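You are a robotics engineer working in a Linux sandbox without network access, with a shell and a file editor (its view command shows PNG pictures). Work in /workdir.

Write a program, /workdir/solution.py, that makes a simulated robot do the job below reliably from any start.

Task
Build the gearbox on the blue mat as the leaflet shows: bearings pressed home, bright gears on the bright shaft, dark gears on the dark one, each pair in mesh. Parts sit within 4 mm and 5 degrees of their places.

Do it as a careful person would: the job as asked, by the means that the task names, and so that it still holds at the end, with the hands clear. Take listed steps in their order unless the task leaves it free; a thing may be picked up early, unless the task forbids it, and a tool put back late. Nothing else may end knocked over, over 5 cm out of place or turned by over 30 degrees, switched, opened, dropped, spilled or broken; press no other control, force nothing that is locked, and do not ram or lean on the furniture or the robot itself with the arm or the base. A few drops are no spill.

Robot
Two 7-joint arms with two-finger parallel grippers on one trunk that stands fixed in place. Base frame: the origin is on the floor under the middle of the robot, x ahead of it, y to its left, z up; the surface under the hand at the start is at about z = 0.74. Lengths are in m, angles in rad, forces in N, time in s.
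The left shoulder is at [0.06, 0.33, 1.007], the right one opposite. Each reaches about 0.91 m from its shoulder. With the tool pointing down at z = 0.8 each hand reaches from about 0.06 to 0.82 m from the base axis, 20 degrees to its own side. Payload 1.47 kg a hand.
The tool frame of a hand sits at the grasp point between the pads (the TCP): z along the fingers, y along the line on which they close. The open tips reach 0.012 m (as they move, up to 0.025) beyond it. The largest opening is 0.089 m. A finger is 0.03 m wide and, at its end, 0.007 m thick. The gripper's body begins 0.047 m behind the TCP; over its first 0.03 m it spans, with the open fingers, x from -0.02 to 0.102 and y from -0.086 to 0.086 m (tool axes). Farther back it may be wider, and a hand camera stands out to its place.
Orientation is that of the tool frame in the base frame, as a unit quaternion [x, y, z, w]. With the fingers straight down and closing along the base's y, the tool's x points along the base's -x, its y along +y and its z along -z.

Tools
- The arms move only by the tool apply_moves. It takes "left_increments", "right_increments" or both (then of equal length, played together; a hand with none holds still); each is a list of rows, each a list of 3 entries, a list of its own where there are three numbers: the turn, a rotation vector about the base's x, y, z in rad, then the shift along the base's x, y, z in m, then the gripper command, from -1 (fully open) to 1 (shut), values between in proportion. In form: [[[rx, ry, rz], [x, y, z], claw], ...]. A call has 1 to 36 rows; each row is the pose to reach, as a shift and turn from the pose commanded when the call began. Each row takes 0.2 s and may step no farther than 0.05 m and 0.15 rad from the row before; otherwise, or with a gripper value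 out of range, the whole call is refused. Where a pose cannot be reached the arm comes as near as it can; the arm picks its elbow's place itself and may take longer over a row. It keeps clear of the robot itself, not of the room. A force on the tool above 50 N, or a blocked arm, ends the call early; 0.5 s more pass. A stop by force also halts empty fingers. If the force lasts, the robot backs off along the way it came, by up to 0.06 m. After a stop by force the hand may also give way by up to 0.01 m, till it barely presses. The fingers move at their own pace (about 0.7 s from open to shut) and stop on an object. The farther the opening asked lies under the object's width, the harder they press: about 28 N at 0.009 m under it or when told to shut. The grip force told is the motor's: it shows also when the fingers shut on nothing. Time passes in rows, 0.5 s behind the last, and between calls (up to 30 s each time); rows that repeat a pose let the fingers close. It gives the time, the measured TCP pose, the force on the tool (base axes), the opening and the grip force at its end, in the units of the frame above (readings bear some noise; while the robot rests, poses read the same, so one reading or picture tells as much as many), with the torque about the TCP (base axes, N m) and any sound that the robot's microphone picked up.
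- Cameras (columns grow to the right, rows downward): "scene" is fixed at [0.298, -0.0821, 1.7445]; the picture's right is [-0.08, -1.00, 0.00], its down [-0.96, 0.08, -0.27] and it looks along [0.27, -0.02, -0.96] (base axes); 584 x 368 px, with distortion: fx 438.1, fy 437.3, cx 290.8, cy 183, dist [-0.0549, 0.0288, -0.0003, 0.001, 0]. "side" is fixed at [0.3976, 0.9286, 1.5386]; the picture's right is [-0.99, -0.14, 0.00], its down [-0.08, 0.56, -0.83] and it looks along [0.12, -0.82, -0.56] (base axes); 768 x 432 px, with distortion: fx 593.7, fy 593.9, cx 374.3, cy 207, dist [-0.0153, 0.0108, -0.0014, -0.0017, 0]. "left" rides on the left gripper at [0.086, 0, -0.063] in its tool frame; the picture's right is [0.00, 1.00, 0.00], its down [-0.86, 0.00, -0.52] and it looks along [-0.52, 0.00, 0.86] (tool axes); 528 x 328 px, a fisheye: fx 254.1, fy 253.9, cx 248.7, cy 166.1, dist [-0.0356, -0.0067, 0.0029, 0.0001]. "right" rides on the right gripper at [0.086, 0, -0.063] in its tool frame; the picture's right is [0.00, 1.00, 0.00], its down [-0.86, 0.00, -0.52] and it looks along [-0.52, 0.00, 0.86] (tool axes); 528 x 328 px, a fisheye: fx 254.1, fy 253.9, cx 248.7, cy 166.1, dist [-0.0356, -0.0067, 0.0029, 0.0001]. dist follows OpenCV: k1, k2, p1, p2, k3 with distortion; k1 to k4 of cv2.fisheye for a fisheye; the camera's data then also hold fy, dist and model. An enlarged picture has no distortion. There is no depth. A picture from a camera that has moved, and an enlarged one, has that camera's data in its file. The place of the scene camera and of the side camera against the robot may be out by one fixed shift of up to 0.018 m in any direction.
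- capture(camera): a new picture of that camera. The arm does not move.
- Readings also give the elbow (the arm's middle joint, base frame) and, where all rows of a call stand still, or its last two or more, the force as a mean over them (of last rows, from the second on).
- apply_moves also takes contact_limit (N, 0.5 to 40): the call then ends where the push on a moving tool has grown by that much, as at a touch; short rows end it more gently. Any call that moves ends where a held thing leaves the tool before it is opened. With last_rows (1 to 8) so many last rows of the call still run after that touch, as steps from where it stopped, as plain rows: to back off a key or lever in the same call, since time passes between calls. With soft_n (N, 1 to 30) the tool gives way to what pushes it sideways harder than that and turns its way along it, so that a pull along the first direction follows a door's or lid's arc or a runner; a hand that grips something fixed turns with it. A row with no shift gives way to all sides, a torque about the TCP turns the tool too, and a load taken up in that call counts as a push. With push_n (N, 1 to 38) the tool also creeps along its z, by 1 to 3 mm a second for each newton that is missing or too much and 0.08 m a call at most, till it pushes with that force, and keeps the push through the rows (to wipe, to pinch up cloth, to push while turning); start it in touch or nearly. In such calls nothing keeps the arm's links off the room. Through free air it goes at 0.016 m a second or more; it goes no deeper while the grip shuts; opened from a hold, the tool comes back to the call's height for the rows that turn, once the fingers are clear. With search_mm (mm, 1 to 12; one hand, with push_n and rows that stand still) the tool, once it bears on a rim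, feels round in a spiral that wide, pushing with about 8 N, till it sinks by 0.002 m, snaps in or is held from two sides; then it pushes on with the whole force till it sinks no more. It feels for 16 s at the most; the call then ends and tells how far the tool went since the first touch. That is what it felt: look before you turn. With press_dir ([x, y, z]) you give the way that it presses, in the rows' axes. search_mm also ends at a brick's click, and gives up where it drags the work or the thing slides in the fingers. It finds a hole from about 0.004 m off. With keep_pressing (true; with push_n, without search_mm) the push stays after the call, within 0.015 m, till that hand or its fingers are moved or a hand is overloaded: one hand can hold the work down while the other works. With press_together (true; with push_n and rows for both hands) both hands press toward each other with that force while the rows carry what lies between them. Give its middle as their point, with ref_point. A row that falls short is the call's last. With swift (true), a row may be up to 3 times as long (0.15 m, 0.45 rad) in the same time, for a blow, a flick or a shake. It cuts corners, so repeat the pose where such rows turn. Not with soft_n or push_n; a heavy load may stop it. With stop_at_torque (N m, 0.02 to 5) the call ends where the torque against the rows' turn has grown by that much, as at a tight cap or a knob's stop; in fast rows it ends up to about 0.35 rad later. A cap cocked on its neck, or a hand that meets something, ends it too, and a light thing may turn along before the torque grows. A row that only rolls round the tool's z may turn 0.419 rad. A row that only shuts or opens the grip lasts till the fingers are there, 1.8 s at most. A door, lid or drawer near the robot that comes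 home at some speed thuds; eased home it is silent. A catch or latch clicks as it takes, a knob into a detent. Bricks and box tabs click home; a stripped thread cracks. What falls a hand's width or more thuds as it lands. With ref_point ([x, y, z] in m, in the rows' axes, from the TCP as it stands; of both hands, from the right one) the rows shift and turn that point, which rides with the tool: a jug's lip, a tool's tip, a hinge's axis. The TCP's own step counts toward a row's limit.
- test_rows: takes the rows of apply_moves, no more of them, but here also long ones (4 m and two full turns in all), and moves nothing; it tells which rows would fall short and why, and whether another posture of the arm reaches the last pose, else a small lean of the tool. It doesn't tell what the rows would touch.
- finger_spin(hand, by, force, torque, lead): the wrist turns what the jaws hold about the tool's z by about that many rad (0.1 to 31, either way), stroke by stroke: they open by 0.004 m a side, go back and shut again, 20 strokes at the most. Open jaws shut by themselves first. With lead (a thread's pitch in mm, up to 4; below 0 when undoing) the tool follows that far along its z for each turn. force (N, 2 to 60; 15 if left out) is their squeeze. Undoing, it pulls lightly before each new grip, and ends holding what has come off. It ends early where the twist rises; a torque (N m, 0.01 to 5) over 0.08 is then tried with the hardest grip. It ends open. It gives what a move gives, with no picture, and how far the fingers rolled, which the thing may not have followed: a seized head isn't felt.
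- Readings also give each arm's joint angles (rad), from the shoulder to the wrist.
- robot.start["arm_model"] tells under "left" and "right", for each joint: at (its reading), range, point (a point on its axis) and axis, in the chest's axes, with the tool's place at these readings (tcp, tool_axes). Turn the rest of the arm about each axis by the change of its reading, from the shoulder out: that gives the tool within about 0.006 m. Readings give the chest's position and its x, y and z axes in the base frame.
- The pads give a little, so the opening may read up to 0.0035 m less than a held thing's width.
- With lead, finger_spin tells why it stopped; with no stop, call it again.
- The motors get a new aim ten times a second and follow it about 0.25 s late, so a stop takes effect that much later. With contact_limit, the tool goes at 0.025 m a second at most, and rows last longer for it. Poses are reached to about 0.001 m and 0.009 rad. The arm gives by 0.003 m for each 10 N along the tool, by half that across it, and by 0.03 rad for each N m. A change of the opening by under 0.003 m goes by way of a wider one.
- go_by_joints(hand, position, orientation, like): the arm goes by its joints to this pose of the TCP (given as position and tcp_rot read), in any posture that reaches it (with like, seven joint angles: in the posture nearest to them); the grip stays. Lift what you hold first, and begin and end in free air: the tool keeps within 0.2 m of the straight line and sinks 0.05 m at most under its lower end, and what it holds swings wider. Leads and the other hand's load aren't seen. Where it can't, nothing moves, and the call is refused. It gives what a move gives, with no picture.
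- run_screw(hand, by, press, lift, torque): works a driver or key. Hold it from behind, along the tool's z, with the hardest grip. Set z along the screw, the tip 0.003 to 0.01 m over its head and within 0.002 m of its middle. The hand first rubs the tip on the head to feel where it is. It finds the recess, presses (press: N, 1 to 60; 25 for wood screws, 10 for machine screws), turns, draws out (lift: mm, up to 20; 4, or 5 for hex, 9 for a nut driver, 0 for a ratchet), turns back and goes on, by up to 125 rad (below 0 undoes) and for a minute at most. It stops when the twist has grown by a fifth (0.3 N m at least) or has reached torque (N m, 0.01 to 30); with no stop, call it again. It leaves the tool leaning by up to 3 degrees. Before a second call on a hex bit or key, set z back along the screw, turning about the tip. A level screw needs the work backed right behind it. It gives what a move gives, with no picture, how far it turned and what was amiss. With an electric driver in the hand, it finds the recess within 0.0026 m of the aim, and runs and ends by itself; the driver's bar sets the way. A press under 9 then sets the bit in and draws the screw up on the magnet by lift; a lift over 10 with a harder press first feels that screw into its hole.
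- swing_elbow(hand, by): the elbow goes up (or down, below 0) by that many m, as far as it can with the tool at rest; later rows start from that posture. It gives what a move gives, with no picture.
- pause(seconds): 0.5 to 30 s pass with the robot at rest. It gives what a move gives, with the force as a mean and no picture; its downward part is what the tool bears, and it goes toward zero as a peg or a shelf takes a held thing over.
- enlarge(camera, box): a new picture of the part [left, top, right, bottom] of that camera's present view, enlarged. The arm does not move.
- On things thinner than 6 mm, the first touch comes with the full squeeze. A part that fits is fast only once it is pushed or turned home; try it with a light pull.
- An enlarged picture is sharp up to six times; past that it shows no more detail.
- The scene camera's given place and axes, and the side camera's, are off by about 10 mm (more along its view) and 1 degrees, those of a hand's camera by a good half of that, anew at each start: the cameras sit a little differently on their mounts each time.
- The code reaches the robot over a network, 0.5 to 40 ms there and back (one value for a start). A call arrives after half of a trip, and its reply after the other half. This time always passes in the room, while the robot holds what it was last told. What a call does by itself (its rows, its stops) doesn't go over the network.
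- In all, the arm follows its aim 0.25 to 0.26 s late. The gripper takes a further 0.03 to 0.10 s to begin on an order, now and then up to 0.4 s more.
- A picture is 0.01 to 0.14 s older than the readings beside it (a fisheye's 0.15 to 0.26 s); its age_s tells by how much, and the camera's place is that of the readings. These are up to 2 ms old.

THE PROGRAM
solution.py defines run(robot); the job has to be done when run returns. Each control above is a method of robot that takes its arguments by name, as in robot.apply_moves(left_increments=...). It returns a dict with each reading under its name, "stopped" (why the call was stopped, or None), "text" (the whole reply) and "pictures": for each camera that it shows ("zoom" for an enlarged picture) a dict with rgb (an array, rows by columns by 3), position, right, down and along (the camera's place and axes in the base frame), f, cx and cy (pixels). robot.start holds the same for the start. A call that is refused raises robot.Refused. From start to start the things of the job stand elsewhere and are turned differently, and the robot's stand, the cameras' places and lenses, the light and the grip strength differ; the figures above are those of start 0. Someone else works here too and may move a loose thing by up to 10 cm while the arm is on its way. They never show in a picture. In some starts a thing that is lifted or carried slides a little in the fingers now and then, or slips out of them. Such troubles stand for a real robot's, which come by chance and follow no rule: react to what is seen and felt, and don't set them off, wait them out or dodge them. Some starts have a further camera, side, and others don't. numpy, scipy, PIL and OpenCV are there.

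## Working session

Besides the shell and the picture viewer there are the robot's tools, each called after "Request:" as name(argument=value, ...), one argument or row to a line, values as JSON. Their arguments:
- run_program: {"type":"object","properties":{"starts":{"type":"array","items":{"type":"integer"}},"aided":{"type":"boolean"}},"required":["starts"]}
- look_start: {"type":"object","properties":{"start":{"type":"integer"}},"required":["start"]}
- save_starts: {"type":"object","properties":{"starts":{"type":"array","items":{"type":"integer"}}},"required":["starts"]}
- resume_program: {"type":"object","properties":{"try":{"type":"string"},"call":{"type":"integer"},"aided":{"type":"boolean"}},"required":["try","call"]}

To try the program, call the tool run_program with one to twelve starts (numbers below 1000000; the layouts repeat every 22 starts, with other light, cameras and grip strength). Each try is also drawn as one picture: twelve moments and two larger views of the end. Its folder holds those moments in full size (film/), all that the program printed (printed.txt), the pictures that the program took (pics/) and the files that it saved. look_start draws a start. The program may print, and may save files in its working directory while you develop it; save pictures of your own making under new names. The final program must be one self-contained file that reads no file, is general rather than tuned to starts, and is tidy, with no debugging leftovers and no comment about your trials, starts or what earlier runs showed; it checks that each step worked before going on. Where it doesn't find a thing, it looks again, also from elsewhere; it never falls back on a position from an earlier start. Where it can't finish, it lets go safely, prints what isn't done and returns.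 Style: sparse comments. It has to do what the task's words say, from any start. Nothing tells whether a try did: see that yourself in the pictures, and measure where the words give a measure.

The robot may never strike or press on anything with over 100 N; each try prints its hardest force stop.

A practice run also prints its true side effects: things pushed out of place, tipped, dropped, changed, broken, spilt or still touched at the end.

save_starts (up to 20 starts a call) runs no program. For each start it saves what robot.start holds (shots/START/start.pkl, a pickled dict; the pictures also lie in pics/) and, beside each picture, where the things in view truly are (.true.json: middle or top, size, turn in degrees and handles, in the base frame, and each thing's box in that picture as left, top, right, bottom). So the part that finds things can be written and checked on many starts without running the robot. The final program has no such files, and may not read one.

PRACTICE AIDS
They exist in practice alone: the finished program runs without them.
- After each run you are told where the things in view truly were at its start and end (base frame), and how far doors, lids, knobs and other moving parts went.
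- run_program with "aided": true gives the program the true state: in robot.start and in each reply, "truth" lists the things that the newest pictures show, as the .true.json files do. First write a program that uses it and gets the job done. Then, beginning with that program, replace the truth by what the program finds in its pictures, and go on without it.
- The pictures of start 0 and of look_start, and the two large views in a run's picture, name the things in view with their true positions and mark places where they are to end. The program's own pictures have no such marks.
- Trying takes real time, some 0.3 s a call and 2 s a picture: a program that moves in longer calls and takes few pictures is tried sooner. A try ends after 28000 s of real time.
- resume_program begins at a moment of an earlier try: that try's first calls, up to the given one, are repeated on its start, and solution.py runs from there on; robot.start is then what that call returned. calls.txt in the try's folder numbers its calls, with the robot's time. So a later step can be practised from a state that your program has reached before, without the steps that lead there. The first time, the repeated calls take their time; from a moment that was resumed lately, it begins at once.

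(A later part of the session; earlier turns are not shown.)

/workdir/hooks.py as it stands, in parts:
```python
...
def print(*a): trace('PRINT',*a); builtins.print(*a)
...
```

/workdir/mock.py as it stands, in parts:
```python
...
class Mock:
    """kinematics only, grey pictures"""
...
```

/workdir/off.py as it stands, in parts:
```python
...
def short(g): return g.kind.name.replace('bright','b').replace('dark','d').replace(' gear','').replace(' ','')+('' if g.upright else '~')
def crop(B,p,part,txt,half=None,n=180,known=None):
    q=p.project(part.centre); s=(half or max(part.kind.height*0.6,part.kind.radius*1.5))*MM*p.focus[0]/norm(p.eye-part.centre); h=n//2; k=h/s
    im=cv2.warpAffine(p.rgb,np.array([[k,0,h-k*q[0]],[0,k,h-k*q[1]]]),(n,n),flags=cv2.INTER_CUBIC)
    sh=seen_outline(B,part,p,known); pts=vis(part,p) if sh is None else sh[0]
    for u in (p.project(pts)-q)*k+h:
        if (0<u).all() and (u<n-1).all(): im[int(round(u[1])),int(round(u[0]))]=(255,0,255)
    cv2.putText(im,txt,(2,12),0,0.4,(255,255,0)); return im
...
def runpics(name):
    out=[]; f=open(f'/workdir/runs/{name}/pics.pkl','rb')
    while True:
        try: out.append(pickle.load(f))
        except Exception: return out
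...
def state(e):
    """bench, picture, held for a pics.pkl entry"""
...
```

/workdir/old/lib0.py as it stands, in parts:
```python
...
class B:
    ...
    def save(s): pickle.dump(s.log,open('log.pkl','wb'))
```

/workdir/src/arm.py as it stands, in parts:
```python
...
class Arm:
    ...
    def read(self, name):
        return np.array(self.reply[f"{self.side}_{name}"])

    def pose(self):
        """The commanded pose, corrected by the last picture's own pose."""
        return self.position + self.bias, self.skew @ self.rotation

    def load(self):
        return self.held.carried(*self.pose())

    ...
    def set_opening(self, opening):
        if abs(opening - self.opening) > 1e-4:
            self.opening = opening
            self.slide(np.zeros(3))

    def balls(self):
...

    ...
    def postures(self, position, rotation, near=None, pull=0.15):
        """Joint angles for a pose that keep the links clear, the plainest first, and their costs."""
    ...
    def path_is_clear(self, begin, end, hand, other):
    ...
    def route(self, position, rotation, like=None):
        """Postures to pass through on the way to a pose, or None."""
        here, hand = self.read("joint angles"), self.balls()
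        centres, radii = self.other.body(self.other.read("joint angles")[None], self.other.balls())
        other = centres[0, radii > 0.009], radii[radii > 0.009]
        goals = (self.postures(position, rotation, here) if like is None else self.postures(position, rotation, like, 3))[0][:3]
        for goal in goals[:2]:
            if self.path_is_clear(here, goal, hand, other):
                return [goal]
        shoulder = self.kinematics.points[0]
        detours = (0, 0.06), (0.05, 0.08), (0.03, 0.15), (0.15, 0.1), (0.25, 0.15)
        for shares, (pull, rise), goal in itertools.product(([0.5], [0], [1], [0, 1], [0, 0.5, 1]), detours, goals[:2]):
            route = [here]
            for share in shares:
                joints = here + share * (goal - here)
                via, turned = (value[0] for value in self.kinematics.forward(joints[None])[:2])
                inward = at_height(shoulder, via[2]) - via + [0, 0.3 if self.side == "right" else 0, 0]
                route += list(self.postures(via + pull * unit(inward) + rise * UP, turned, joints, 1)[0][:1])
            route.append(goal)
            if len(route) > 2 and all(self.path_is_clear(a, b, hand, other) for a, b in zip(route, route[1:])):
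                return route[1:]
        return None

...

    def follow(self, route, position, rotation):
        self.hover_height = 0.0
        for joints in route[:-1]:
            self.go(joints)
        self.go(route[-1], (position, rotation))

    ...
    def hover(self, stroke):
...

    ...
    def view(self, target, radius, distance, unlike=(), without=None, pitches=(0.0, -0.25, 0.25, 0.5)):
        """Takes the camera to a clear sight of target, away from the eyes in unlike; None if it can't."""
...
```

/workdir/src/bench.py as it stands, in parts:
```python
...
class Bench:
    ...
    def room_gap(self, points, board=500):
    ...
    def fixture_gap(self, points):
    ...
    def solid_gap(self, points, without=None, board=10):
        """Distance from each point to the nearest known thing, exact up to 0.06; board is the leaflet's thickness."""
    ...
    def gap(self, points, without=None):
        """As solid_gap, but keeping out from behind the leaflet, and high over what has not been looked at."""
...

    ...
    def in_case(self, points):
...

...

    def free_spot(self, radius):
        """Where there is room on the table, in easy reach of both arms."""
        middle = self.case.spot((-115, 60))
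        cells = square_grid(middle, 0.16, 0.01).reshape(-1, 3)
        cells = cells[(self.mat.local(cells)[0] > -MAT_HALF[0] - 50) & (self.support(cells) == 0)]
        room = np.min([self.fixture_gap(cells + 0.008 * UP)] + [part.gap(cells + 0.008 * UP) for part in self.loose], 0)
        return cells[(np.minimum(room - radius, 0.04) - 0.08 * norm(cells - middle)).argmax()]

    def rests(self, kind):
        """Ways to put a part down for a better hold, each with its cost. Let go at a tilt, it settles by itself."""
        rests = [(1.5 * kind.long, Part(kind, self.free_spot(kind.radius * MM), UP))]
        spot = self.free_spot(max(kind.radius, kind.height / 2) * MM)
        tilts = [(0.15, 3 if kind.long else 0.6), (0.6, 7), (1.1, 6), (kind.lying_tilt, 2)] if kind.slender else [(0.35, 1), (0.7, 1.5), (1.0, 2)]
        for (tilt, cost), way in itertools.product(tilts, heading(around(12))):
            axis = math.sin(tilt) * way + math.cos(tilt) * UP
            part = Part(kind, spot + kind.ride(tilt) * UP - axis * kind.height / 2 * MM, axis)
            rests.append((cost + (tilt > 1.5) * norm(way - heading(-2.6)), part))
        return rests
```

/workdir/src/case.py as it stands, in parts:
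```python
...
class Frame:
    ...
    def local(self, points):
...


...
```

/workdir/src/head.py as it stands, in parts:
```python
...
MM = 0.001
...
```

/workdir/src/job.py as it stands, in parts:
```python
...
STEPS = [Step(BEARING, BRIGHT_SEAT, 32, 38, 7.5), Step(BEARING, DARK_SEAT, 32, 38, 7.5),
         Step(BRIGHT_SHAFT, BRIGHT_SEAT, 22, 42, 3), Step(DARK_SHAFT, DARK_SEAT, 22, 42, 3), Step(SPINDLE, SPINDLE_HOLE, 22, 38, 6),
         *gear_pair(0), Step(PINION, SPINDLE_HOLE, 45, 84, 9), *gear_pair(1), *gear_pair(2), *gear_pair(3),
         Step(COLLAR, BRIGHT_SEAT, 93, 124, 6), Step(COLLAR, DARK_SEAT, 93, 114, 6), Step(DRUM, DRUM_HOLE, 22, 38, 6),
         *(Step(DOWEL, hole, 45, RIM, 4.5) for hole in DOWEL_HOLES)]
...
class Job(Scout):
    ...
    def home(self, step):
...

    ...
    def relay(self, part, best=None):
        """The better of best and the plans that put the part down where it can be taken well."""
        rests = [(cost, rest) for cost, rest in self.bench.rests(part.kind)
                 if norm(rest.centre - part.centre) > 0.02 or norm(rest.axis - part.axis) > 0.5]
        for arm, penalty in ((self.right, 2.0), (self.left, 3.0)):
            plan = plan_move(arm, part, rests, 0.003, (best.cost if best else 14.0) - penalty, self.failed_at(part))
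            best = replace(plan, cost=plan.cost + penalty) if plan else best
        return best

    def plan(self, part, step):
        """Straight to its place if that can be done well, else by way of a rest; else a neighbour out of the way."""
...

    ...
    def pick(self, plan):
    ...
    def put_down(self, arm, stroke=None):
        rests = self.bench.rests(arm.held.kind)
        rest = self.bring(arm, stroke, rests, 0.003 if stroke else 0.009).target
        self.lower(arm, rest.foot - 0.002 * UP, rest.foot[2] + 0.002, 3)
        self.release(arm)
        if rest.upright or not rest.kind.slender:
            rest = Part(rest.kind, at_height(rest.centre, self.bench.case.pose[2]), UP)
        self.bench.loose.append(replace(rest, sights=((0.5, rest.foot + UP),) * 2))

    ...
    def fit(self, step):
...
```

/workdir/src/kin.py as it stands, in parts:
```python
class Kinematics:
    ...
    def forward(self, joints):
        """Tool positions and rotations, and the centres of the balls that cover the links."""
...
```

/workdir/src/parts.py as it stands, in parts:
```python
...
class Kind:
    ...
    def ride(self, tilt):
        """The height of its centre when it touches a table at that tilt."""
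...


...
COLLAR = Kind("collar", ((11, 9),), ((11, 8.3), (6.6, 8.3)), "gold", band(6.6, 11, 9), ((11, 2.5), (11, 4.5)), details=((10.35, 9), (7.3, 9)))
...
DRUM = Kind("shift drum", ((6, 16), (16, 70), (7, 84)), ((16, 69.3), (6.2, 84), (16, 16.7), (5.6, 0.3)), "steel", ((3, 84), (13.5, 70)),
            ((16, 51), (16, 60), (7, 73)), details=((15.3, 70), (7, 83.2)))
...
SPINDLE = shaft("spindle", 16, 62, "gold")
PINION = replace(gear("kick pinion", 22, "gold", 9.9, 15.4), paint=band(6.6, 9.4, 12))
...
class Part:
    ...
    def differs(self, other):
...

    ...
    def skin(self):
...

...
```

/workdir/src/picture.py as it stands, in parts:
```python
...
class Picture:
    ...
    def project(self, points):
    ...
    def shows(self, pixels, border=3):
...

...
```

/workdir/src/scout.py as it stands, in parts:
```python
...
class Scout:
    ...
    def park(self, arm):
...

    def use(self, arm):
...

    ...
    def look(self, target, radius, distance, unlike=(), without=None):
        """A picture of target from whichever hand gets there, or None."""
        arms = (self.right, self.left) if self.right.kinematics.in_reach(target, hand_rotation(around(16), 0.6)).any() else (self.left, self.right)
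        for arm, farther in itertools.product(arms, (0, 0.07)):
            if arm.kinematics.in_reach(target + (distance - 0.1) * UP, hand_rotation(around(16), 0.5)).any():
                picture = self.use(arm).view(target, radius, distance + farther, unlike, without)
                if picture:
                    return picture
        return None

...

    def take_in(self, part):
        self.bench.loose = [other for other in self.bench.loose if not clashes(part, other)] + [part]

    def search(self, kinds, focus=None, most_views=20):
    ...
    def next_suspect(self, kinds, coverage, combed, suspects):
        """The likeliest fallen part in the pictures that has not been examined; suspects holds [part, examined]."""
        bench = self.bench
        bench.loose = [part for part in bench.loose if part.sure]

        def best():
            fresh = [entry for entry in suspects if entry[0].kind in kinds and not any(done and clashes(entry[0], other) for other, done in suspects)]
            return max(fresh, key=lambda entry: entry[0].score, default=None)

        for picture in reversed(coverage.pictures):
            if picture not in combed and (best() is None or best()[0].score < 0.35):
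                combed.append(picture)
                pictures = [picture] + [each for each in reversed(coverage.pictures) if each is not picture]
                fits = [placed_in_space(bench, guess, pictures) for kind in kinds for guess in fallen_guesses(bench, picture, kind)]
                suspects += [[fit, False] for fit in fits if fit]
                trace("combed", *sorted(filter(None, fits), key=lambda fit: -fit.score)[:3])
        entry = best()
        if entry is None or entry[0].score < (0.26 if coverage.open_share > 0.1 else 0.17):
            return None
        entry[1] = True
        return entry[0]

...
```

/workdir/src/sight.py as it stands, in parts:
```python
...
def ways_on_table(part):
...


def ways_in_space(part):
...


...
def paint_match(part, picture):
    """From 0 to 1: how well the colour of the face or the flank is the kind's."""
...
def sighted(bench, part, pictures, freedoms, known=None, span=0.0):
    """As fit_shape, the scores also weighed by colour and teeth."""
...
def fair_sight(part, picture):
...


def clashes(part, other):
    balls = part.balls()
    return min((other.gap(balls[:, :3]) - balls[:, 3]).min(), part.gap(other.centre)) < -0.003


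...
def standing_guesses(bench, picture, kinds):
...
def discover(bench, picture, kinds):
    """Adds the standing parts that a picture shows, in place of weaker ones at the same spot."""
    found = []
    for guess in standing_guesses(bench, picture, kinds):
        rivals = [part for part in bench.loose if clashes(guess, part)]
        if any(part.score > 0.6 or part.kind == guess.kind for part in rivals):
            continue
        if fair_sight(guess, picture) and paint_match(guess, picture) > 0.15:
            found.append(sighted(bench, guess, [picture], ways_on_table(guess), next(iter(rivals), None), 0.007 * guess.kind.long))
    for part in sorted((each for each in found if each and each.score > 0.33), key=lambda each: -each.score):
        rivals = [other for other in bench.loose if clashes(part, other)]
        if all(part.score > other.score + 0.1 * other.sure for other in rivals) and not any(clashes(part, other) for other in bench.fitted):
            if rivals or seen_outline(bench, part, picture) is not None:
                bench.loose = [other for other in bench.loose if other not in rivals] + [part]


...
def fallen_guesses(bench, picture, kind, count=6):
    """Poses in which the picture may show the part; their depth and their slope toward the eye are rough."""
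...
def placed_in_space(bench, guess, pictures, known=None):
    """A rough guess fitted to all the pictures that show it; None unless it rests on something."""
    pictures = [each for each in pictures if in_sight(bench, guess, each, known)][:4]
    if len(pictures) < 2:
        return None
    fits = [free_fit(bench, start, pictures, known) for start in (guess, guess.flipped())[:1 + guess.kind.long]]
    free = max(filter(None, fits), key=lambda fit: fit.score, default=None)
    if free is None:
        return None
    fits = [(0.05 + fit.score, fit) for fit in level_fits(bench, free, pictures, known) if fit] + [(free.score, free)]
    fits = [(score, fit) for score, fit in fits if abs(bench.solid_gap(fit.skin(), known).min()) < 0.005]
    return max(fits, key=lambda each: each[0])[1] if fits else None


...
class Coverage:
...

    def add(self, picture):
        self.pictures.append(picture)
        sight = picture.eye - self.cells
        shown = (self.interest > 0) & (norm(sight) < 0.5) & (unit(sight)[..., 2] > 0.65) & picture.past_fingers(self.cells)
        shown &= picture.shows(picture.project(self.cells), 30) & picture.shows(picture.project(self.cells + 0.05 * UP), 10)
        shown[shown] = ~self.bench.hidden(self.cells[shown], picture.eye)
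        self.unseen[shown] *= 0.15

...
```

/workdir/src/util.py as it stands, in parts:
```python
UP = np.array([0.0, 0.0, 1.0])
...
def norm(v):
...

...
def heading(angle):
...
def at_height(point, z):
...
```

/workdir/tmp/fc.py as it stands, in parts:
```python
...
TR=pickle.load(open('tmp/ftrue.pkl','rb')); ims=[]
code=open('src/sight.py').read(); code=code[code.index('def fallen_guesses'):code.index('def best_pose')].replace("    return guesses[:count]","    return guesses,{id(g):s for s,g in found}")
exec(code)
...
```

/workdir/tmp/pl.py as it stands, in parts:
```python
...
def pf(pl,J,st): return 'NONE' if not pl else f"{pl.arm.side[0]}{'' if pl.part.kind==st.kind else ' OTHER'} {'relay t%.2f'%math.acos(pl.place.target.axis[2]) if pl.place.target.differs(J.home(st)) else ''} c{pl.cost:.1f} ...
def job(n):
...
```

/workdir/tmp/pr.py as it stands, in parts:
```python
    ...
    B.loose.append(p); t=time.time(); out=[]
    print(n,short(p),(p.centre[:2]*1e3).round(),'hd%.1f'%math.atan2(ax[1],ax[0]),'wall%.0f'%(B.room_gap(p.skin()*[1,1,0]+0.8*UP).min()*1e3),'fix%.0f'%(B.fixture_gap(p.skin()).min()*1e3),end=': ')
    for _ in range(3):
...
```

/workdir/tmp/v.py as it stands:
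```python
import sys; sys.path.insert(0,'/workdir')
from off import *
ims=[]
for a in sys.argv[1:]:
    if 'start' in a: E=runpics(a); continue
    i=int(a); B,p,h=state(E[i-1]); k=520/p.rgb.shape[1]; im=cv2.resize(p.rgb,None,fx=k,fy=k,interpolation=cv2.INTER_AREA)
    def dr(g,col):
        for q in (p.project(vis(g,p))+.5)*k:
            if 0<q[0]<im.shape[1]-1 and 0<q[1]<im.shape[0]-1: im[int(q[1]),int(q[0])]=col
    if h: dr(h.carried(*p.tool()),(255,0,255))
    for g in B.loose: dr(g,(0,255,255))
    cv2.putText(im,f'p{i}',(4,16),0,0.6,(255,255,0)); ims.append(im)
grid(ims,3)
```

View /workdir/runs/027_start5/film.png

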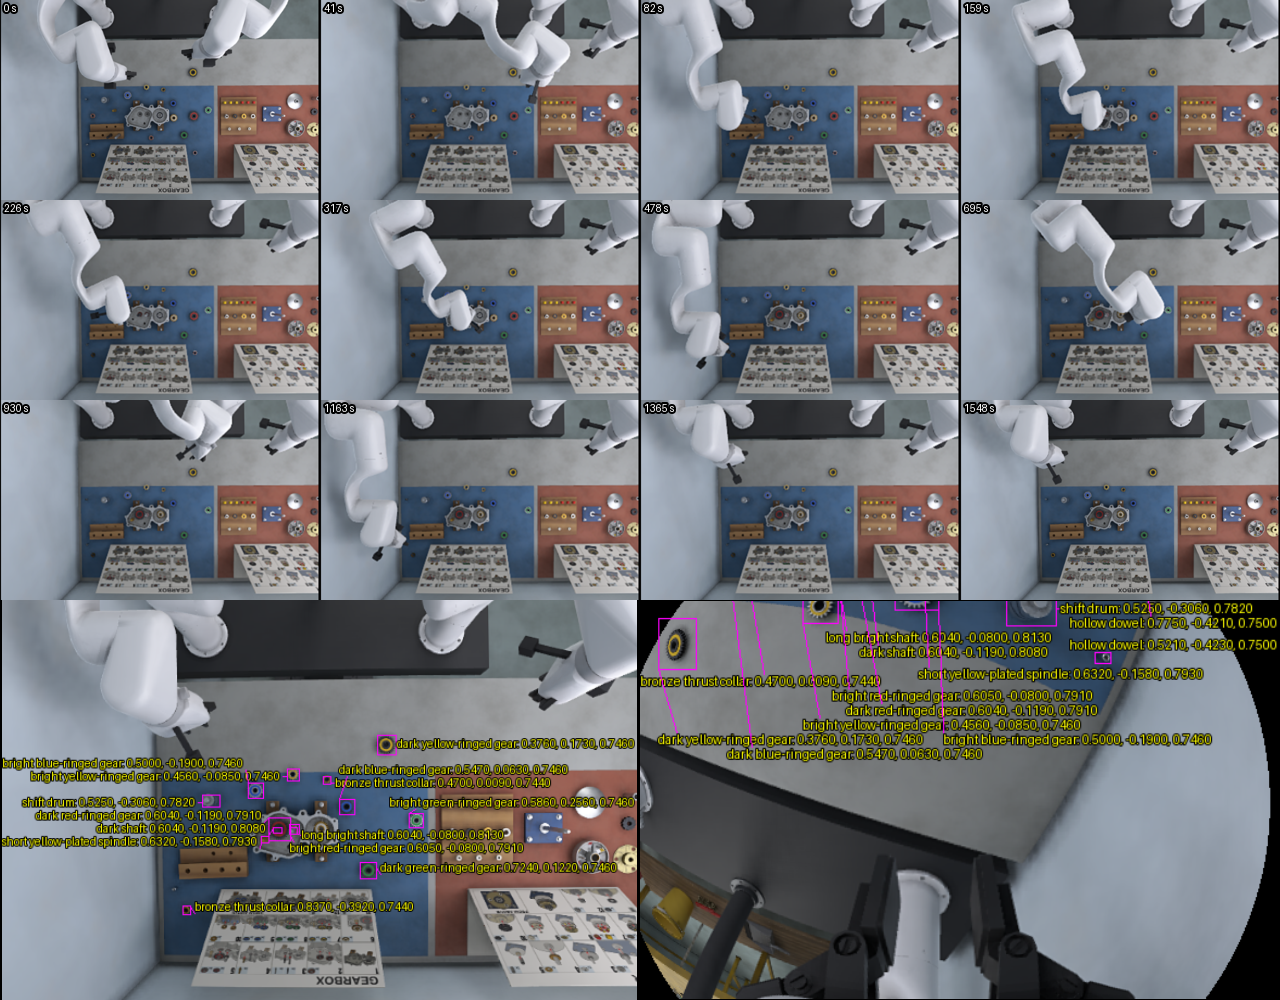

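```bash
cd /workdir && cat > tmp/a.py <<'E'
exec(open('/workdir/off.py').read())
ims=[]
for name,c,rng in (('027_start4',np.array([.725,.065,.746]),range(1,31)),('027_start5',np.array([.611,-.006,.782]),range(77,128))):
    E=runpics(name); k=0
    for p in rng:
        B,pic,h=state(E[p-1])
        if B.case is None: continue
        g=Part(PINION,c-0.006*UP,UP)
        if not pic.shows(pic.project(c),15) or not fair_sight(g,pic): continue
        f=sighted(B,g,[pic],ways_in_space(g),next((x for x in B.loose if norm(x.centre-c)<0.01),None),0.008)
        ims.append(crop(B,pic,f or g,f"p{p} {f.score if f else -1:.2f} d{norm(pic.eye-c):.2f}",45,150)); k+=1
        if k==(10 if name[-1]=='4' else 30): break
    while len(ims)%10: ims.append(ims[-1]*0)
Image.fromarray(np.vstack([np.hstack(ims[i:i+10]) for i in range(0,len(ims),10)])).save('tmp/m.png')
E
timeout 500 python tmp/a.py
```

```text
(no output)
```

View /workdir/tmp/m.png

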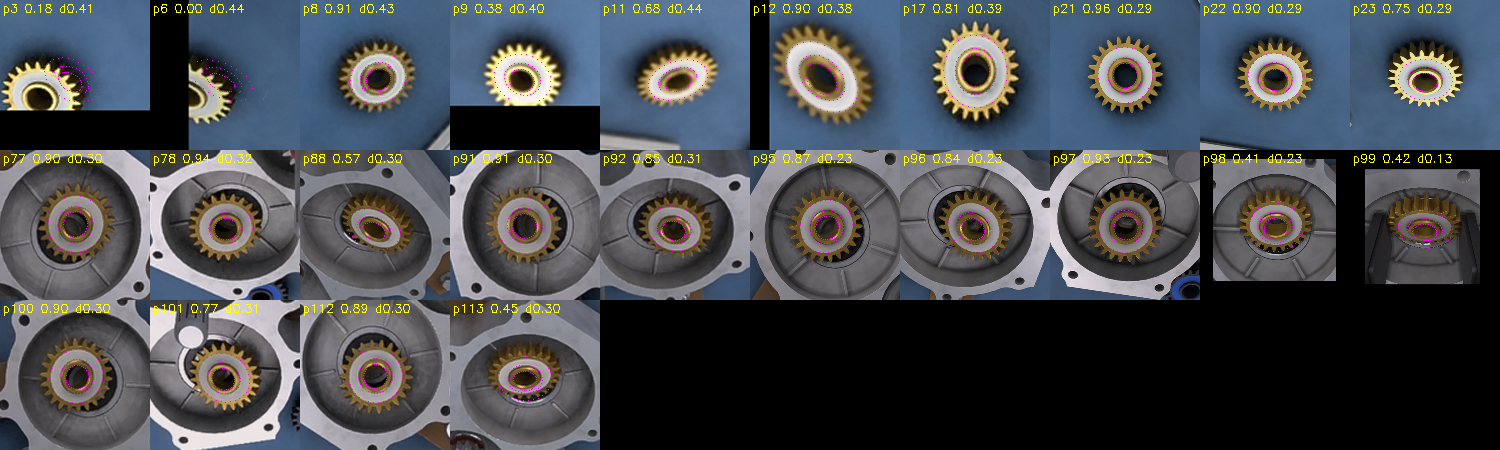

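```bash
cd /workdir && grep -o "p[0-9]* loose\|collar(72[0-9],6[0-9])[0-9.?]*\|kickpinion([0-9,-]*)[0-9.?]*" runs/027_start4/log.txt | tr '\n' ' ' | cut -c1-900; cat > tmp/a.py <<'E'
exec(open('/workdir/off.py').read())
E=runpics('027_start4'); c=np.array([.725,.065,.746])
for p in (8,17,21,22):
    B,pic,h=state(E[p-1])
    for g in standing_guesses(B,pic,[PINION,COLLAR]):
        if norm(g.centre-c)<0.01:
            rivals=[x for x in B.loose if clashes(g,x)]
            f=sighted(B,g,[pic],ways_on_table(g),next(iter(rivals),None))
            print(p,short(g),g.centre*1e3,[(short(x),round(x.score,2),len(x.sights)) for x in rivals],fair_sight(g,pic),paint_match(g,pic),f and f.score)
E
timeout 500 python tmp/a.py
```

```text
p7 loose p7 loose p7 loose p7 loose p7 loose p8 loose p12 loose kickpinion(727,60)0.89 p13 loose kickpinion(727,60)0.89 p14 loose kickpinion(727,60)0.89 p15 loose kickpinion(727,60)0.89 p16 loose kickpinion(727,60)0.89 p17 loose kickpinion(724,64)0.60 p24 loose collar(725,65)0.47 p25 loose collar(725,65)0.47 p26 loose collar(725,65)0.47 p27 loose collar(725,65)0.47 p28 loose collar(725,65)0.47 p29 loose collar(725,65)0.47 p30 loose collar(725,65)0.47 
17 kickpinion [726.2   65.8  745.97] [('kickpinion', 0.89, 1)] True 1.0 0.8036989635449397
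17 collar [726.2   65.8  744.47] [('kickpinion', 0.89, 1)] True 0.9843938363577895 0.5248495747498342
21 kickpinion [726.05  64.99 745.97] [('kickpinion', 0.6, 2)] True 1.0 0.9219474533787984
21 collar [726.05  64.19 744.47] [('kickpinion', 0.6, 2)] True 1.0 0.595700802776631
22 kickpinion [726.48  64.09 745.97] [('kickpinion', 0.6, 2)] True 1.0 0.938256614459144
22 collar [726.48  64.09 744.47] [('kickpinion', 0.6, 2)] True 1.0 0.6009134204807645
```

```bash
cd /workdir && grep -h "did not close" -B5 -A6 runs/027_start1/log.txt runs/027_start11/log.txt | grep -v " loose \|joints" | cut -c1-200; grep -v "joints\|case offset\| loose \|combed\|search" runs/027_start1/log.txt | sed -n '/STEP bright green gear 1/,/STEP dark green/p' | cut -c1-250 | head -40
```

```text
241s #139 p51 plan bred@[619.5  29.6 746.2] s0.48x4 right c0.9 [c0.0 yaw2.23 p-0.00 o37 d0.0] [c0.9 yaw2.23 p-0.00 o31 d7.5] held[ 0.  0. 28.] p0.00 out[0. 0.] to [ 604. -130.  785.] t0.00
254s #142 p52 hover bred@[618.7  30.  746.7] s0.82x1 [-0.81  0.43  0.45]
258s #144 p52 gripped 16.90 26.60 [-0.1 -0.9 -0.8] [ 0.58  0.9  -0.02  1.28  0.01  0.96  1.48]
259s #145 p52 PRINT The bright red gear: the fingers did not close on it.
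260s #146 p52 STEP bright red gear 1
265s #150 p54 plan bred@[640.5  89.6 746.2] s0.66x2 right c1.2 [c0.2 yaw1.57 p0.12 o37 d0.0] [c1.0 yaw1.57 p0.12 o31 d7.5] held[ 0.  0. 28.] p0.12 out[0. 0.] to [ 604. -130.  785.] t0.00
278s #152 p55 hover bred@[640.3  90.  746.7] s0.76x1 [-0.15  0.33  0.45]
--
295s #166 p62 plan bred@[518.7 -76.9 746.1] s0.61x6 right c1.0 [c0.0 yaw0.13 p-0.00 o37 d0.0] [c1.0 yaw0.79 p-0.00 o31 d7.5] held[ 0.  0. 28.] p0.00 out[0. 0.] to [604. -80. 785.] t0.00
317s #170 p63 hover bred@[518.7 -77.1 746.2] s0.81x1 [-0.01 -0.19  0.17]
321s #172 p63 gripped 16.90 26.60 [-0.8  0.6 -0.2] [ 0.47  0.48  0.04  2.02 -0.03  0.64 -2.75]
322s #173 p63 PRINT The bright red gear: the fingers did not close on it.
323s #174 p63 STEP bright red gear 1
333s #179 p65 plan bred@[491.5   1.8 746.1] s0.71x2 right c0.9 [c0.0 yaw1.05 p-0.00 o37 d0.0] [c0.9 yaw1.05 p-0.00 o31 d7.5] held[ 0.  0. 28.] p0.00 out[0. 0.] to [604. -80. 785.] t0.00
346s #181 p66 hover bred@[491.3   2.9 746.2] s0.75x1 [-0.15  1.18  0.17]
535s #295 p101 STEP bright green gear 1
560s #306 p106 examined bgreen@[ 446.9 -131.8  745.3]ax[-0.06 -0.1   0.99] s0.82x2 -> bgreen@[ 447.6 -131.6  745.3]ax[-0.06 -0.1   0.99] s0.46x3 bgreen@[ 447.3 -131.9  746.2] s0.51x3
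560s #306 p106 plan bgreen@[ 447.3 -131.9  746.2] s0.51x3 right c0.1 [c0.0 yaw0.26 p-0.00 o49 d0.0] [c0.0 yaw0.79 p-0.00 o44 d0.0] held[ 0.  0. 27.] p0.00 out[0. 0.] to [ 604. -130.  809.] t0.00
563s #309 p107 hover bgreen@[ 446.5 -132.1  746.6] s0.79x1 [-0.79 -0.15  0.37]
566s #310 p107 PRINT The bright green gear: the fingers met something on the way down.
567s #311 p107 STEP bright green gear 2
590s #323 p113 examined bgreen@[ 446.5 -131.5  746.2] s0.75x3 -> bgreen@[ 446.5 -131.5  746.2] s0.79x3 bgreen@[ 446.5 -131.5  746.2] s0.78x3
590s #323 p113 plan bgreen@[ 446.5 -131.5  746.2] s0.79x3 right c0.1 [c0.1 yaw5.50 p-0.00 o49 d0.0] [c0.0 yaw5.50 p-0.00 o44 d0.0] held[ 0.  0. 27.] p0.00 out[0. 0.] to [ 604. -130.  809.] t0.00
594s #325 p114 hover bgreen@[ 446.4 -132.1  746.6] s0.80x1 [-0.11 -0.54  0.37]
597s #326 p114 PRINT The bright green gear: the fingers met something on the way down.
598s #327 p114 STEP bright green gear 3
607s #335 p118 examined bgreen@[ 446.8 -131.5  746.2] s0.78x4 -> bgreen@[ 446.9 -131.8  746.2] s0.83x3 bgreen@[ 446.9 -131.8  746.2] s0.83x3
607s #335 p118 plan bgreen@[ 446.9 -131.8  746.2] s0.83x3 right c0.0 [c0.0 yaw3.80 p-0.00 o49 d0.0] [c0.0 yaw3.93 p-0.00 o44 d0.0] held[ 0.  0. 27.] p0.00 out[0. 0.] to [ 604. -130.  809.] t0.00
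610s #337 p119 hover bgreen@[ 446.7 -132.   746.6] s0.82x1 [-0.19 -0.2   0.37]
613s #338 p119 PRINT The bright green gear: the fingers met something on the way down.
614s #339 p119 STEP bright green gear 4
623s #347 p123 examined bgreen@[ 446.8 -131.2  746.2] s0.81x4 -> bgreen@[ 446.9 -131.7  746.2] s0.84x3 bgreen@[ 446.9 -131.7  746.2] s0.84x3
623s #347 p123 plan bgreen@[ 446.9 -131.7  746.2] s0.84x3 right c0.1 [c0.1 yaw1.31 p-0.00 o49 d0.0] [c0.0 yaw1.31 p-0.00 o44 d0.0] held[ 0.  0. 27.] p0.00 out[0. 0.] to [ 604. -130.  809.] t0.00
631s #349 p124 hover bgreen@[ 447.1 -131.6  746.6] s0.74x1 [0.16 0.08 0.37]
634s #350 p124 short [-1.21 -3.28 -0.05] [0.47 0.26 0.01 2.37 0.   0.5  2.31]
636s #352 p124 gripped 39.10 39.20 [ 0.1 -0.3 -0.2] [0.47 0.26 0.01 2.38 0.   0.5  2.3 ]
636s #353 p125 held [-1.67  0.   -0.28] look 0.62 [ 0.14 -0.04  0.3 ] 0.03
638s #354 p125 replanned [c0.0 yaw1.31 p0.01 o44 d0.0] bgreen@[ 603.8 -130.2  815.2]
641s #357 p126 load 0.62 0.58 0.58 [ 0.04 -0.01 -0.03] 0.04
647s #360 p127 lowered False 0.00 [-0.39  0.1   0.2 ] [0.51 1.06 0.79]
649s #363 p128 above bgreen@[ 604.2 -129.7  813.5] s0.70x1 [ 0.38  0.56 -1.66]
649s #363 p128 STEP dark green gear 0
```

```bash
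cd /workdir && python tmp/v.py 027_start1 107 114 119 124 125 118; grep " p1[01][0-9] loose" runs/027_start1/log.txt | cut -c1-250 | head -5; sed -n 310,314p runs/027_start1/calls.txt
```

```text
540s #298 p102 loose collar(701,-237)0.93 collar(524,-322)0.94 dgreen(451,-171)0.85 dowel(438,-267)0.56 dblue(545,76)0.89 bblue(403,-7)0.91 shiftdrum(484,-377)0.59 dowel(634,-251)0.70 dowel(682,-196)0.37?
543s #300 p103 loose collar(701,-237)0.93 collar(524,-322)0.94 dgreen(451,-172)0.82 dowel(439,-267)0.57 dblue(542,77)0.89 bblue(403,-7)0.90 shiftdrum(484,-377)0.59 dowel(634,-251)0.70 dowel(682,-196)0.37? dowel(544,-185)0.34?
569s #313 p108 loose collar(701,-237)0.93 collar(524,-322)0.94 dowel(439,-267)0.57 dblue(542,77)0.89 bblue(403,-7)0.90 shiftdrum(484,-377)0.59 dowel(634,-251)0.70 dgreen(451,-171)0.83
571s #315 p109 loose collar(701,-237)0.93 collar(523,-322)0.93 dowel(437,-266)0.56 dblue(542,77)0.88 bblue(402,-7)0.89 shiftdrum(484,-377)0.59 dowel(634,-251)0.70 dgreen(450,-171)0.80
576s #317 p110 loose collar(701,-237)0.93 collar(523,-322)0.93 dowel(437,-267)0.59 dblue(542,77)0.88 bblue(402,-7)0.89 shiftdrum(484,-377)0.59 dowel(634,-251)0.70 dgreen(451,-171)0.77
310 566.3 s apply_moves
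311 567.2 s apply_moves
312 568.7 s go_by_joints
313 569.0 s enlarge
314 571.0 s go_by_joints
```

View /workdir/tmp/m.png

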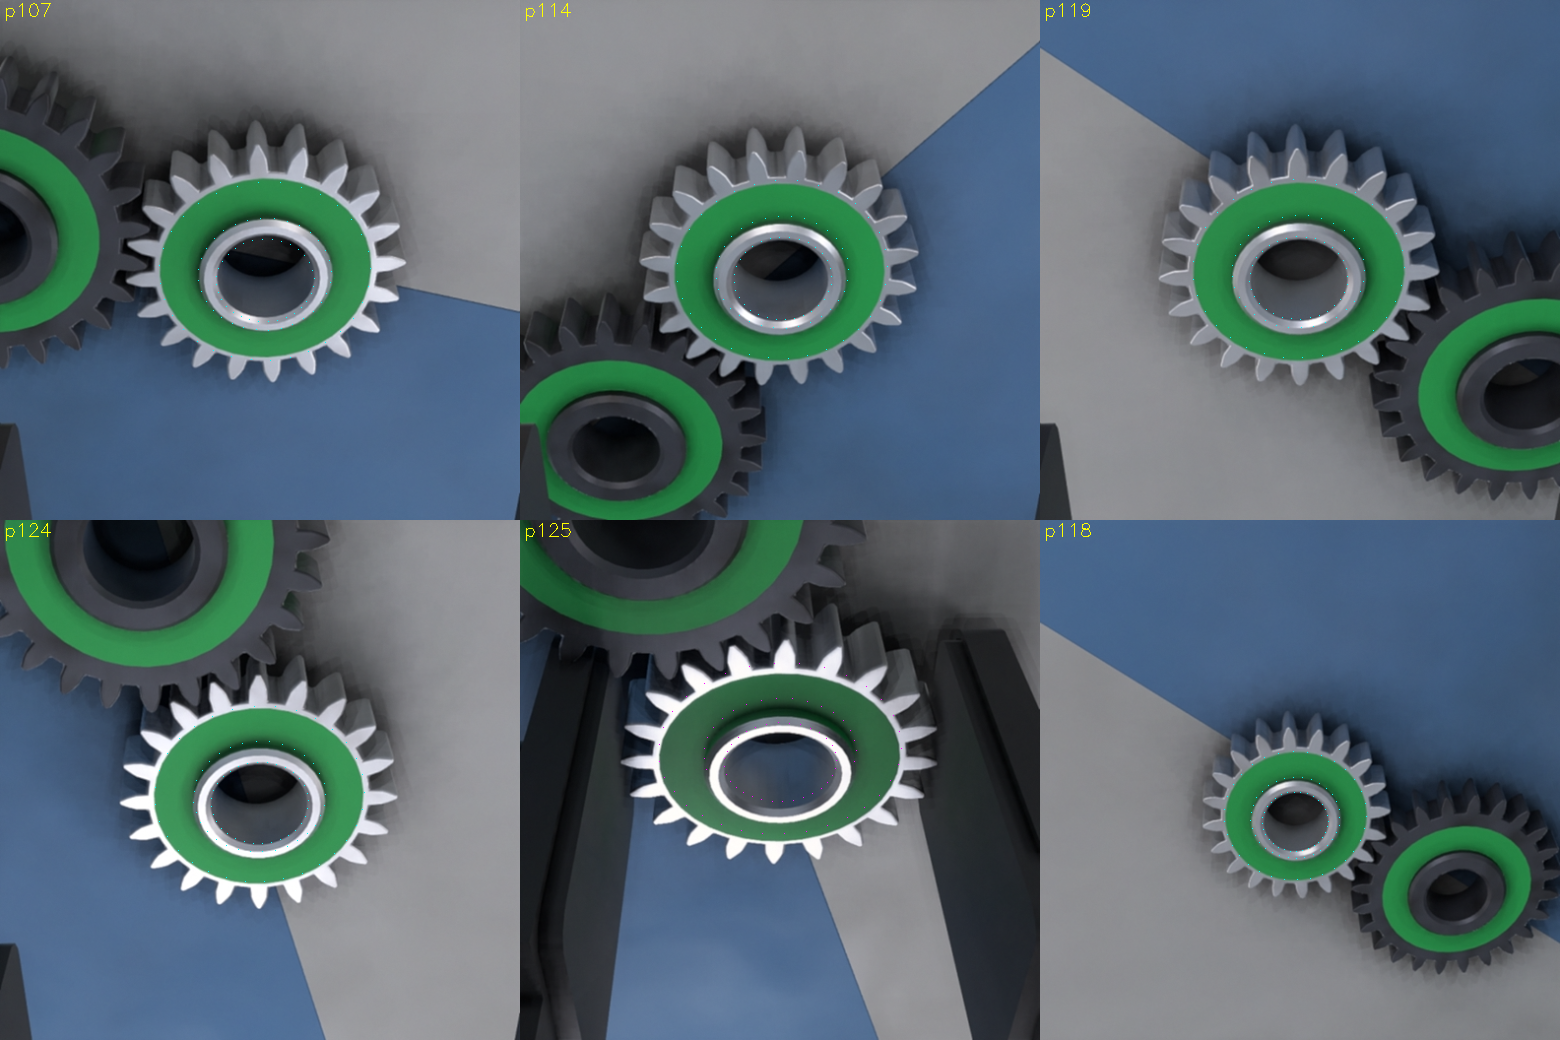

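```bash
cd /workdir && python - <<'E'
def sub(p,a,b,n=1):
    s=open(p).read(); assert s.count(a)>=1,(p,a); open(p,'w').write(s.replace(a,b))
sub('src/sight.py','''    return min((other.gap(balls[:, :3]) - balls[:, 3]).min(), part.gap(other.centre)) < -0.003
''','''    return (other.gap(balls[:, :3]) - balls[:, 3]).min() < -0.005 or part.gap(other.centre) < -0.003
''')
sub('src/sight.py','''        if any(part.score > 0.6 or part.kind == guess.kind for part in rivals):
''','''        if any(part.sights[-1][0] > 0.6 or (part.kind == guess.kind and norm(part.foot - guess.foot) < 0.002) for part in rivals):
''')
sub('src/sight.py','''    fits = [(score, fit) for score, fit in fits if abs(bench.solid_gap(fit.skin(), known).min()) < 0.005]
''','''    deepest = 0.012 if bench.in_case(free.centre) else 0.005
    fits = [(score, fit) for score, fit in fits if -deepest < bench.solid_gap(fit.skin(), known).min() < 0.005]
''')
sub('src/arm.py','''        goals = (self.postures(position, rotation, here) if like is None else self.postures(position, rotation, like, 3))[0][:3]
        for goal in goals[:2]:
            if self.path_is_clear(here, goal, hand, other):
                return [goal]
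        shoulder = self.kinematics.points[0]
        detours = (0, 0.06), (0.05, 0.08), (0.03, 0.15), (0.15, 0.1), (0.25, 0.15)
        for shares, (pull, rise), goal in itertools.product(([0.5], [0], [1], [0, 1], [0, 0.5, 1]), detours, goals[:2]):
            route = [here]
''','''        goals = (self.postures(position, rotation, here) if like is None else self.postures(position, rotation, like, 3))[0][:2]
        shoulder, climb = self.kinematics.points[0], position[2] - self.position[2]
        ways = [([share], (0, -share * climb)) for share in (0.8, 0.65, 0.5, 0.35) if self.held is not None and climb > 0.03] + [([], (0, 0))]
        ways += itertools.product(([0.5], [0], [1], [0, 1], [0, 0.5, 1]), ((0, 0.06), (0.05, 0.08), (0.03, 0.15), (0.15, 0.1), (0.25, 0.15)))
        for (shares, (pull, rise)), goal in itertools.product(ways, goals):
            route = [here]
''')
sub('src/arm.py','''            if len(route) > 2 and all(''','''            if len(route) > len(shares[:1]) + 1 and all(''')
sub('src/arm.py','''        """Postures to pass through on the way to a pose, or None."""''','''        """Postures to pass through on the way to a pose, or None. A load is carried no higher than it has to be."""''')
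sub('src/arm.py','''    def follow(self, route, position, rotation):
        self.hover_height = 0.0
        for joints in route[:-1]:
''','''    def eased(self, route):
        """The route in short stages, so that a load never moves fast."""
        stages = []
        for begin, end in zip([self.read("joint angles")] + route, route):
            length = norm(np.diff(self.kinematics.forward(np.linspace(begin, end, 6))[0], axis=0)).sum()
            stages += list(np.linspace(begin, end, 2 + int(max(length / 0.045, abs(end - begin).max() / 0.8)))[1:])
        return stages

    def follow(self, route, position, rotation):
        self.hover_height = 0.0
        for joints in (route if self.held is None else self.eased(route))[:-1]:
''')
sub('src/scout.py','''                picture = self.use(arm).view(target, radius, distance + farther, unlike, without)
                if picture:
                    return picture
''','''                try:
                    if picture := self.use(arm).view(target, radius, distance + farther, unlike, without):
                        return picture
                except Trouble as trouble:
                    print(f"While looking: {trouble}.")
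''')
sub('src/scout.py','''                suspects += [[fit, False] for fit in fits if fit]
''','''                suspects += [[fit, False] for fit in fits if fit and coverage.covers(fit.centre) and not self.outdone(fit)]
''')
sub('src/scout.py','''    def take_in(self, part):
        self.bench.loose = [other for other in self.bench.loose if not clashes(part, other)] + [part]
''','''    def outdone(self, part):
        """Whether something that is known better takes up its room."""
        return any(clashes(part, other) and other.score > part.score for other in self.bench.loose if other.sure)

    def take_in(self, part):
        if not self.outdone(part):
            self.bench.loose = [other for other in self.bench.loose if not clashes(part, other)] + [part]
''')
sub('src/sight.py','''    def add(self, picture):
        self.pictures.append(picture)
''','''    def covers(self, point):
        return norm((self.cells[self.interest > 0] - point)[:, :2]).min() < 0.1

    def add(self, picture):
        self.pictures.append(picture)
''')
sub('src/bench.py','''    def free_spot(self, radius):
        """Where there is room on the table, in easy reach of both arms."""
        middle = self.case.spot((-115, 60))
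''','''    def free_spot(self, radius, near):
        """Where there is room in front of the case, on the side of near."""
        middle = self.case.spot((-115, np.clip(self.case.local(near)[1], -120, 130)))
''')
sub('src/bench.py',"- 0.08 * norm(cells - middle)","- 0.12 * norm(cells - middle)")
sub('src/bench.py','''    def rests(self, kind):
        """Ways to put a part down for a better hold, each with its cost. Let go at a tilt, it settles by itself."""
        rests = [(1.5 * kind.long, Part(kind, self.free_spot(kind.radius * MM), UP))]
        spot = self.free_spot(max(kind.radius, kind.height / 2) * MM)
''','''    def rests(self, part):
        """Ways to put a part down for a better hold, each with its cost. Let go at a tilt, it settles by itself."""
        kind = part.kind
        rests = [(1.5 * kind.long, Part(kind, self.free_spot(kind.radius * MM, part.centre), UP))]
        spot = self.free_spot(max(kind.radius, kind.height / 2) * MM, part.centre)
''')
sub('src/bench.py','''            part = Part(kind, spot + kind.ride(tilt) * UP - axis * kind.height / 2 * MM, axis)
            rests.append((cost + (tilt > 1.5) * norm(way - heading(-2.6)), part))
''','''            rest = Part(kind, spot + kind.ride(tilt) * UP - axis * kind.height / 2 * MM, axis)
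            rests.append((cost + (tilt > 1.5) * norm(way - heading(-2.6)), rest))
''')
sub('src/job.py',"self.bench.rests(part.kind)","self.bench.rests(part)")
sub('src/job.py',"self.bench.rests(arm.held.kind)","self.bench.rests(arm.load())")
E
cat > tmp/a.py <<'E'
exec(open('/workdir/tmp/pl.py').read().split("if __name__")[0])
def trace(*a): pass
E=runpics('027_start5')
for p in (77,78,100,101):
    B,pic,h=state(E[p-1]); other=state(E[{77:78,78:77,100:101,101:100}[p]-1])[1]; B,pic,h=state(E[p-1]); t=time.time()
    G=fallen_guesses(B,pic,PINION)
    F=[placed_in_space(B,g,[pic,other]) for g in G]
    print(p,[((g.centre*1e3).round(),f and round(f.score,2)) for g,f in zip(G,F)],time.time()-t)
E
timeout 500 python tmp/a.py
```

```text
77 [(array([611.,  -8., 788.]), 0.89), (array([476.,   5., 760.]), 0.27), (array([ 652., -190.,  787.]), 0.12), (array([548., -21., 742.]), None), (array([678.,   4., 754.]), None), (array([ 630., -137.,  833.]), 0.13)] 5.329695224761963
78 [(array([611., -10., 787.]), 0.89), (array([466.,  13., 738.]), 0.26), (array([589., -30., 781.]), None), (array([ 678., -156.,  744.]), None), (array([720.,  96., 769.]), None), (array([676., -33., 762.]), 0.04)] 5.024751424789429
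100 [(array([604.,  -8., 787.]), 0.84), (array([481.,   7., 768.]), 0.25), (array([673., -20., 770.]), None), (array([ 562., -106.,  815.]), None), (array([ 649., -175.,  795.]), None), (array([ 596., -135.,  848.]), 0.07)] 4.870750188827515
101 [(array([602., -14., 792.]), 0.84), (array([476.,  -3., 761.]), 0.3), (array([773.,  86., 770.]), None), (array([633., -61., 837.]), 0.05), (array([718., 107., 758.]), 0.0), (array([614., -17., 792.]), 0.16)] 5.1051249504089355
```

```bash
cd /workdir && cat > tmp/rl.py <<'E'
exec(open('/workdir/tmp/pl.py').read().split("if __name__")[0])
def trace(*a): pass
time.sleep=lambda t:0
rng=np.random.default_rng(int(sys.argv[1])); T0=time.time(); mode=sys.argv[3]
runs=['027_start%d'%n for n in (1,5,6,8,10,11)]+['026_start%d'%n for n in (0,2,3,7,9,14)]
ES={}
for r in runs:
    E=runpics(r); ES[r]=[{k:v for k,v in e.items()} for e in E if e['frames'][3] is not None and len(e['loose'])+len(e['fitted'])>=18 and not e['held']][::6]; del E
cnt=bad=0
while time.time()-T0<float(sys.argv[2]):
    r=runs[rng.integers(len(runs))]; e=ES[r][rng.integers(len(ES[r]))]; B,_,_=state(e); n=int(r.split('start')[1])
    if len(B.fitted)>=19: continue
    st=STEPS[len(B.fitted)]; own=[p for p in B.loose if p.kind==st.kind]
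    if not own: continue
    J=Job(Mock(n,ns)); J.bench=J.left.bench=J.right.bench=B; J.left.calibrated=J.right.calibrated=True
    B.loose.remove(own[0]); k=st.kind
    if k.long and k is not SPINDLE and k is not DRUM: continue
    for _ in range(500):
        c=B.mat.spot((rng.uniform(-420,260),rng.uniform(-380,400) if mode=='any' else rng.uniform(100,400)))
        p=Part(k,at_height(c,B.case.pose[2]),UP,((0.7,UP),)*2); g=B.solid_gap(p.skin()+0.003*UP,None,500)
        g=np.minimum(B.solid_gap(p.skin()*[1,1,0]+(B.case.pose[2]+0.012)*UP,None,500),B.solid_gap(p.skin()+0.012*UP,None,500)).min()
        if 0<g<(0.006 if mode=='any' else 1): break
    B.loose.append(p); t=time.time(); out=[]; cnt+=1; ok=False
    try:
        J.park(J.left); J.park(J.right)
        for _ in range(3):
            pl=J.plan(p,st); out.append(pf(pl,J,st))
            if not pl: break
            arm=J.use(pl.arm); arm.set_opening(pl.pick.opening); arm.hover(pl.pick); B.loose.remove(pl.part); arm.held=pl.pick.held; arm.set_opening(max(pl.width-0.01,0)); c0=J.robot_calls=arm.robot.calls
            route=arm.route(pl.place.position+pl.place.rise*UP,pl.place.rotation,pl.place.joints); arm.hover(pl.place); out[-1]+=f' vias{len(route)-1} st{arm.robot.calls-c0}'; arm.held=None
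            if not pl.place.target.differs(J.home(st)): ok=True; break
            q=pl.place.target; q=replace(q if not q.upright else Part(q.kind,at_height(q.centre,B.case.pose[2]),UP),sights=((0.5,UP),)*2); B.loose.append(q)
            if pl.part is p: p=q
    except Trouble as tr: out.append('TROUBLE '+str(tr))
    bad+=not ok
    if not ok or len(sys.argv)>4: print(r[4:],short(p),np.round(B.mat.local(c)[:2]),'wall%.0f'%(B.room_gap(Part(k,c,UP).skin()*[1,1,0]+0.76*UP).min()*1e3),'fix%.0f'%(B.fixture_gap(Part(k,c,UP).skin()).min()*1e3),' => '.join(out),round(time.time()-t),flush=True)
print('cases',cnt,'bad',bad)
E
(timeout 400 python tmp/rl.py 1 100 left v | cut -c1-250 > tmp/o1.txt &  timeout 400 python tmp/rl.py 2 280 any | cut -c1-250 > tmp/o2.txt; wait); head -14 tmp/o1.txt; grep "TROUBLE\|NONE\|cases" tmp/o1.txt; echo; cat tmp/o2.txt
```

```text
start7 dowel [-322.  385.] wall20 fix153 r  c0.3 [c0.2 y2.2 p0.12 d0] [c0.1 y2.2 p0.12 d0] vias1 st14 2
start6 spindle [-132.  348.] wall20 fix71 r  c0.6 [c0.3 y1.0 p0.25 d0] [c0.3 y1.0 p0.25 d0] vias1 st11 2
start8 spindle [-46. 108.] wall20 fix5 r  c0.5 [c0.4 y0.3 p-0.00 d0] [c0.0 y0.0 p-0.00 d0] vias0 st5 1
start9 bblue [-54. 199.] wall20 fix56 r  c1.0 [c0.9 y0.4 p0.12 d0] [c0.2 y0.9 p0.12 d0] vias0 st7 5
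start9 bearing [-242.  325.] wall20 fix110 r OTHER relay t0.00 c2.0 [c0.0 y3.5 p-0.00 d0] [c0.0 y3.5 p-0.00 d0] out20 vias0 st4 => r  c0.9 [c0.1 y3.5 p-0.00 d0] [c0.8 y5.1 p-0.00 d3] vias1 st9 33
start1 bred [234. 317.] wall20 fix138 l OTHER relay t0.00 c6.1 [c2.5 y3.0 p-0.70 d0] [c0.6 y2.5 p-0.70 d0] vias1 st12 => NONE 5
start14 dyellow [-311.  391.] wall20 fix145 r  c0.1 [c0.0 y3.5 p-0.00 d0] [c0.1 y4.3 p-0.00 d0] vias0 st12 1
start8 bearing [  4. 333.] wall20 fix93 l relay t0.00 c3.0 [c0.0 y1.0 p-0.00 d0] [c0.0 y1.0 p-0.00 d0] vias0 st7 => r  c0.9 [c0.1 y3.5 p-0.00 d0] [c0.8 y5.1 p-0.00 d3] vias0 st6 15
start10 spindle [-61. 238.] wall20 fix71 r  c0.6 [c0.4 y0.4 p0.12 d0] [c0.2 y6.2 p0.12 d0] vias1 st9 3
start10 bearing [ 16. 356.] wall20 fix101 l relay t0.00 c3.0 [c0.0 y1.0 p-0.00 d0] [c0.0 y1.0 p-0.00 d0] vias0 st9 => r  c0.9 [c0.1 y3.5 p-0.00 d0] [c0.8 y5.1 p-0.00 d3] vias0 st7 11
start10 dred [-74. 253.] wall20 fix71 r  c1.1 [c0.2 y0.9 p0.12 d0] [c0.9 y1.3 p0.12 d6] vias0 st8 10
start14 dyellow [-319.  346.] wall20 fix152 r  c0.1 [c0.0 y3.5 p-0.00 d0] [c0.1 y4.3 p-0.00 d0] vias0 st11 1
start1 bgreen [-365.  357.] wall20 fix153 r  c0.0 [c0.0 y3.5 p-0.00 d0] [c0.0 y3.9 p-0.00 d0] vias1 st12 1
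start3 dowel [176. 242.] wall20 fix138 NONE 1
start1 bred [234. 317.] wall20 fix138 l OTHER relay t0.00 c6.1 [c2.5 y3.0 p-0.70 d0] [c0.6 y2.5 p-0.70 d0] vias1 st12 => NONE 5
start3 dowel [176. 242.] wall20 fix138 NONE 1
cases 15 bad 2

start5 bearing [-218. -372.] wall2 fix113 NONE 20
start2 collar [ -64. -375.] wall2 fix66 NONE 8
start14 dyellow [204. 257.] wall1 fix138 NONE 1
start3 dgreen [ -37. -227.] wall20 fix-10 r OTHER relay t0.00 c2.1 [c0.1 y3.5 p-0.00 d0] [c0.0 y3.5 p-0.00 d0] vias0 st5 => NONE 141
cases 19 bad 4
```

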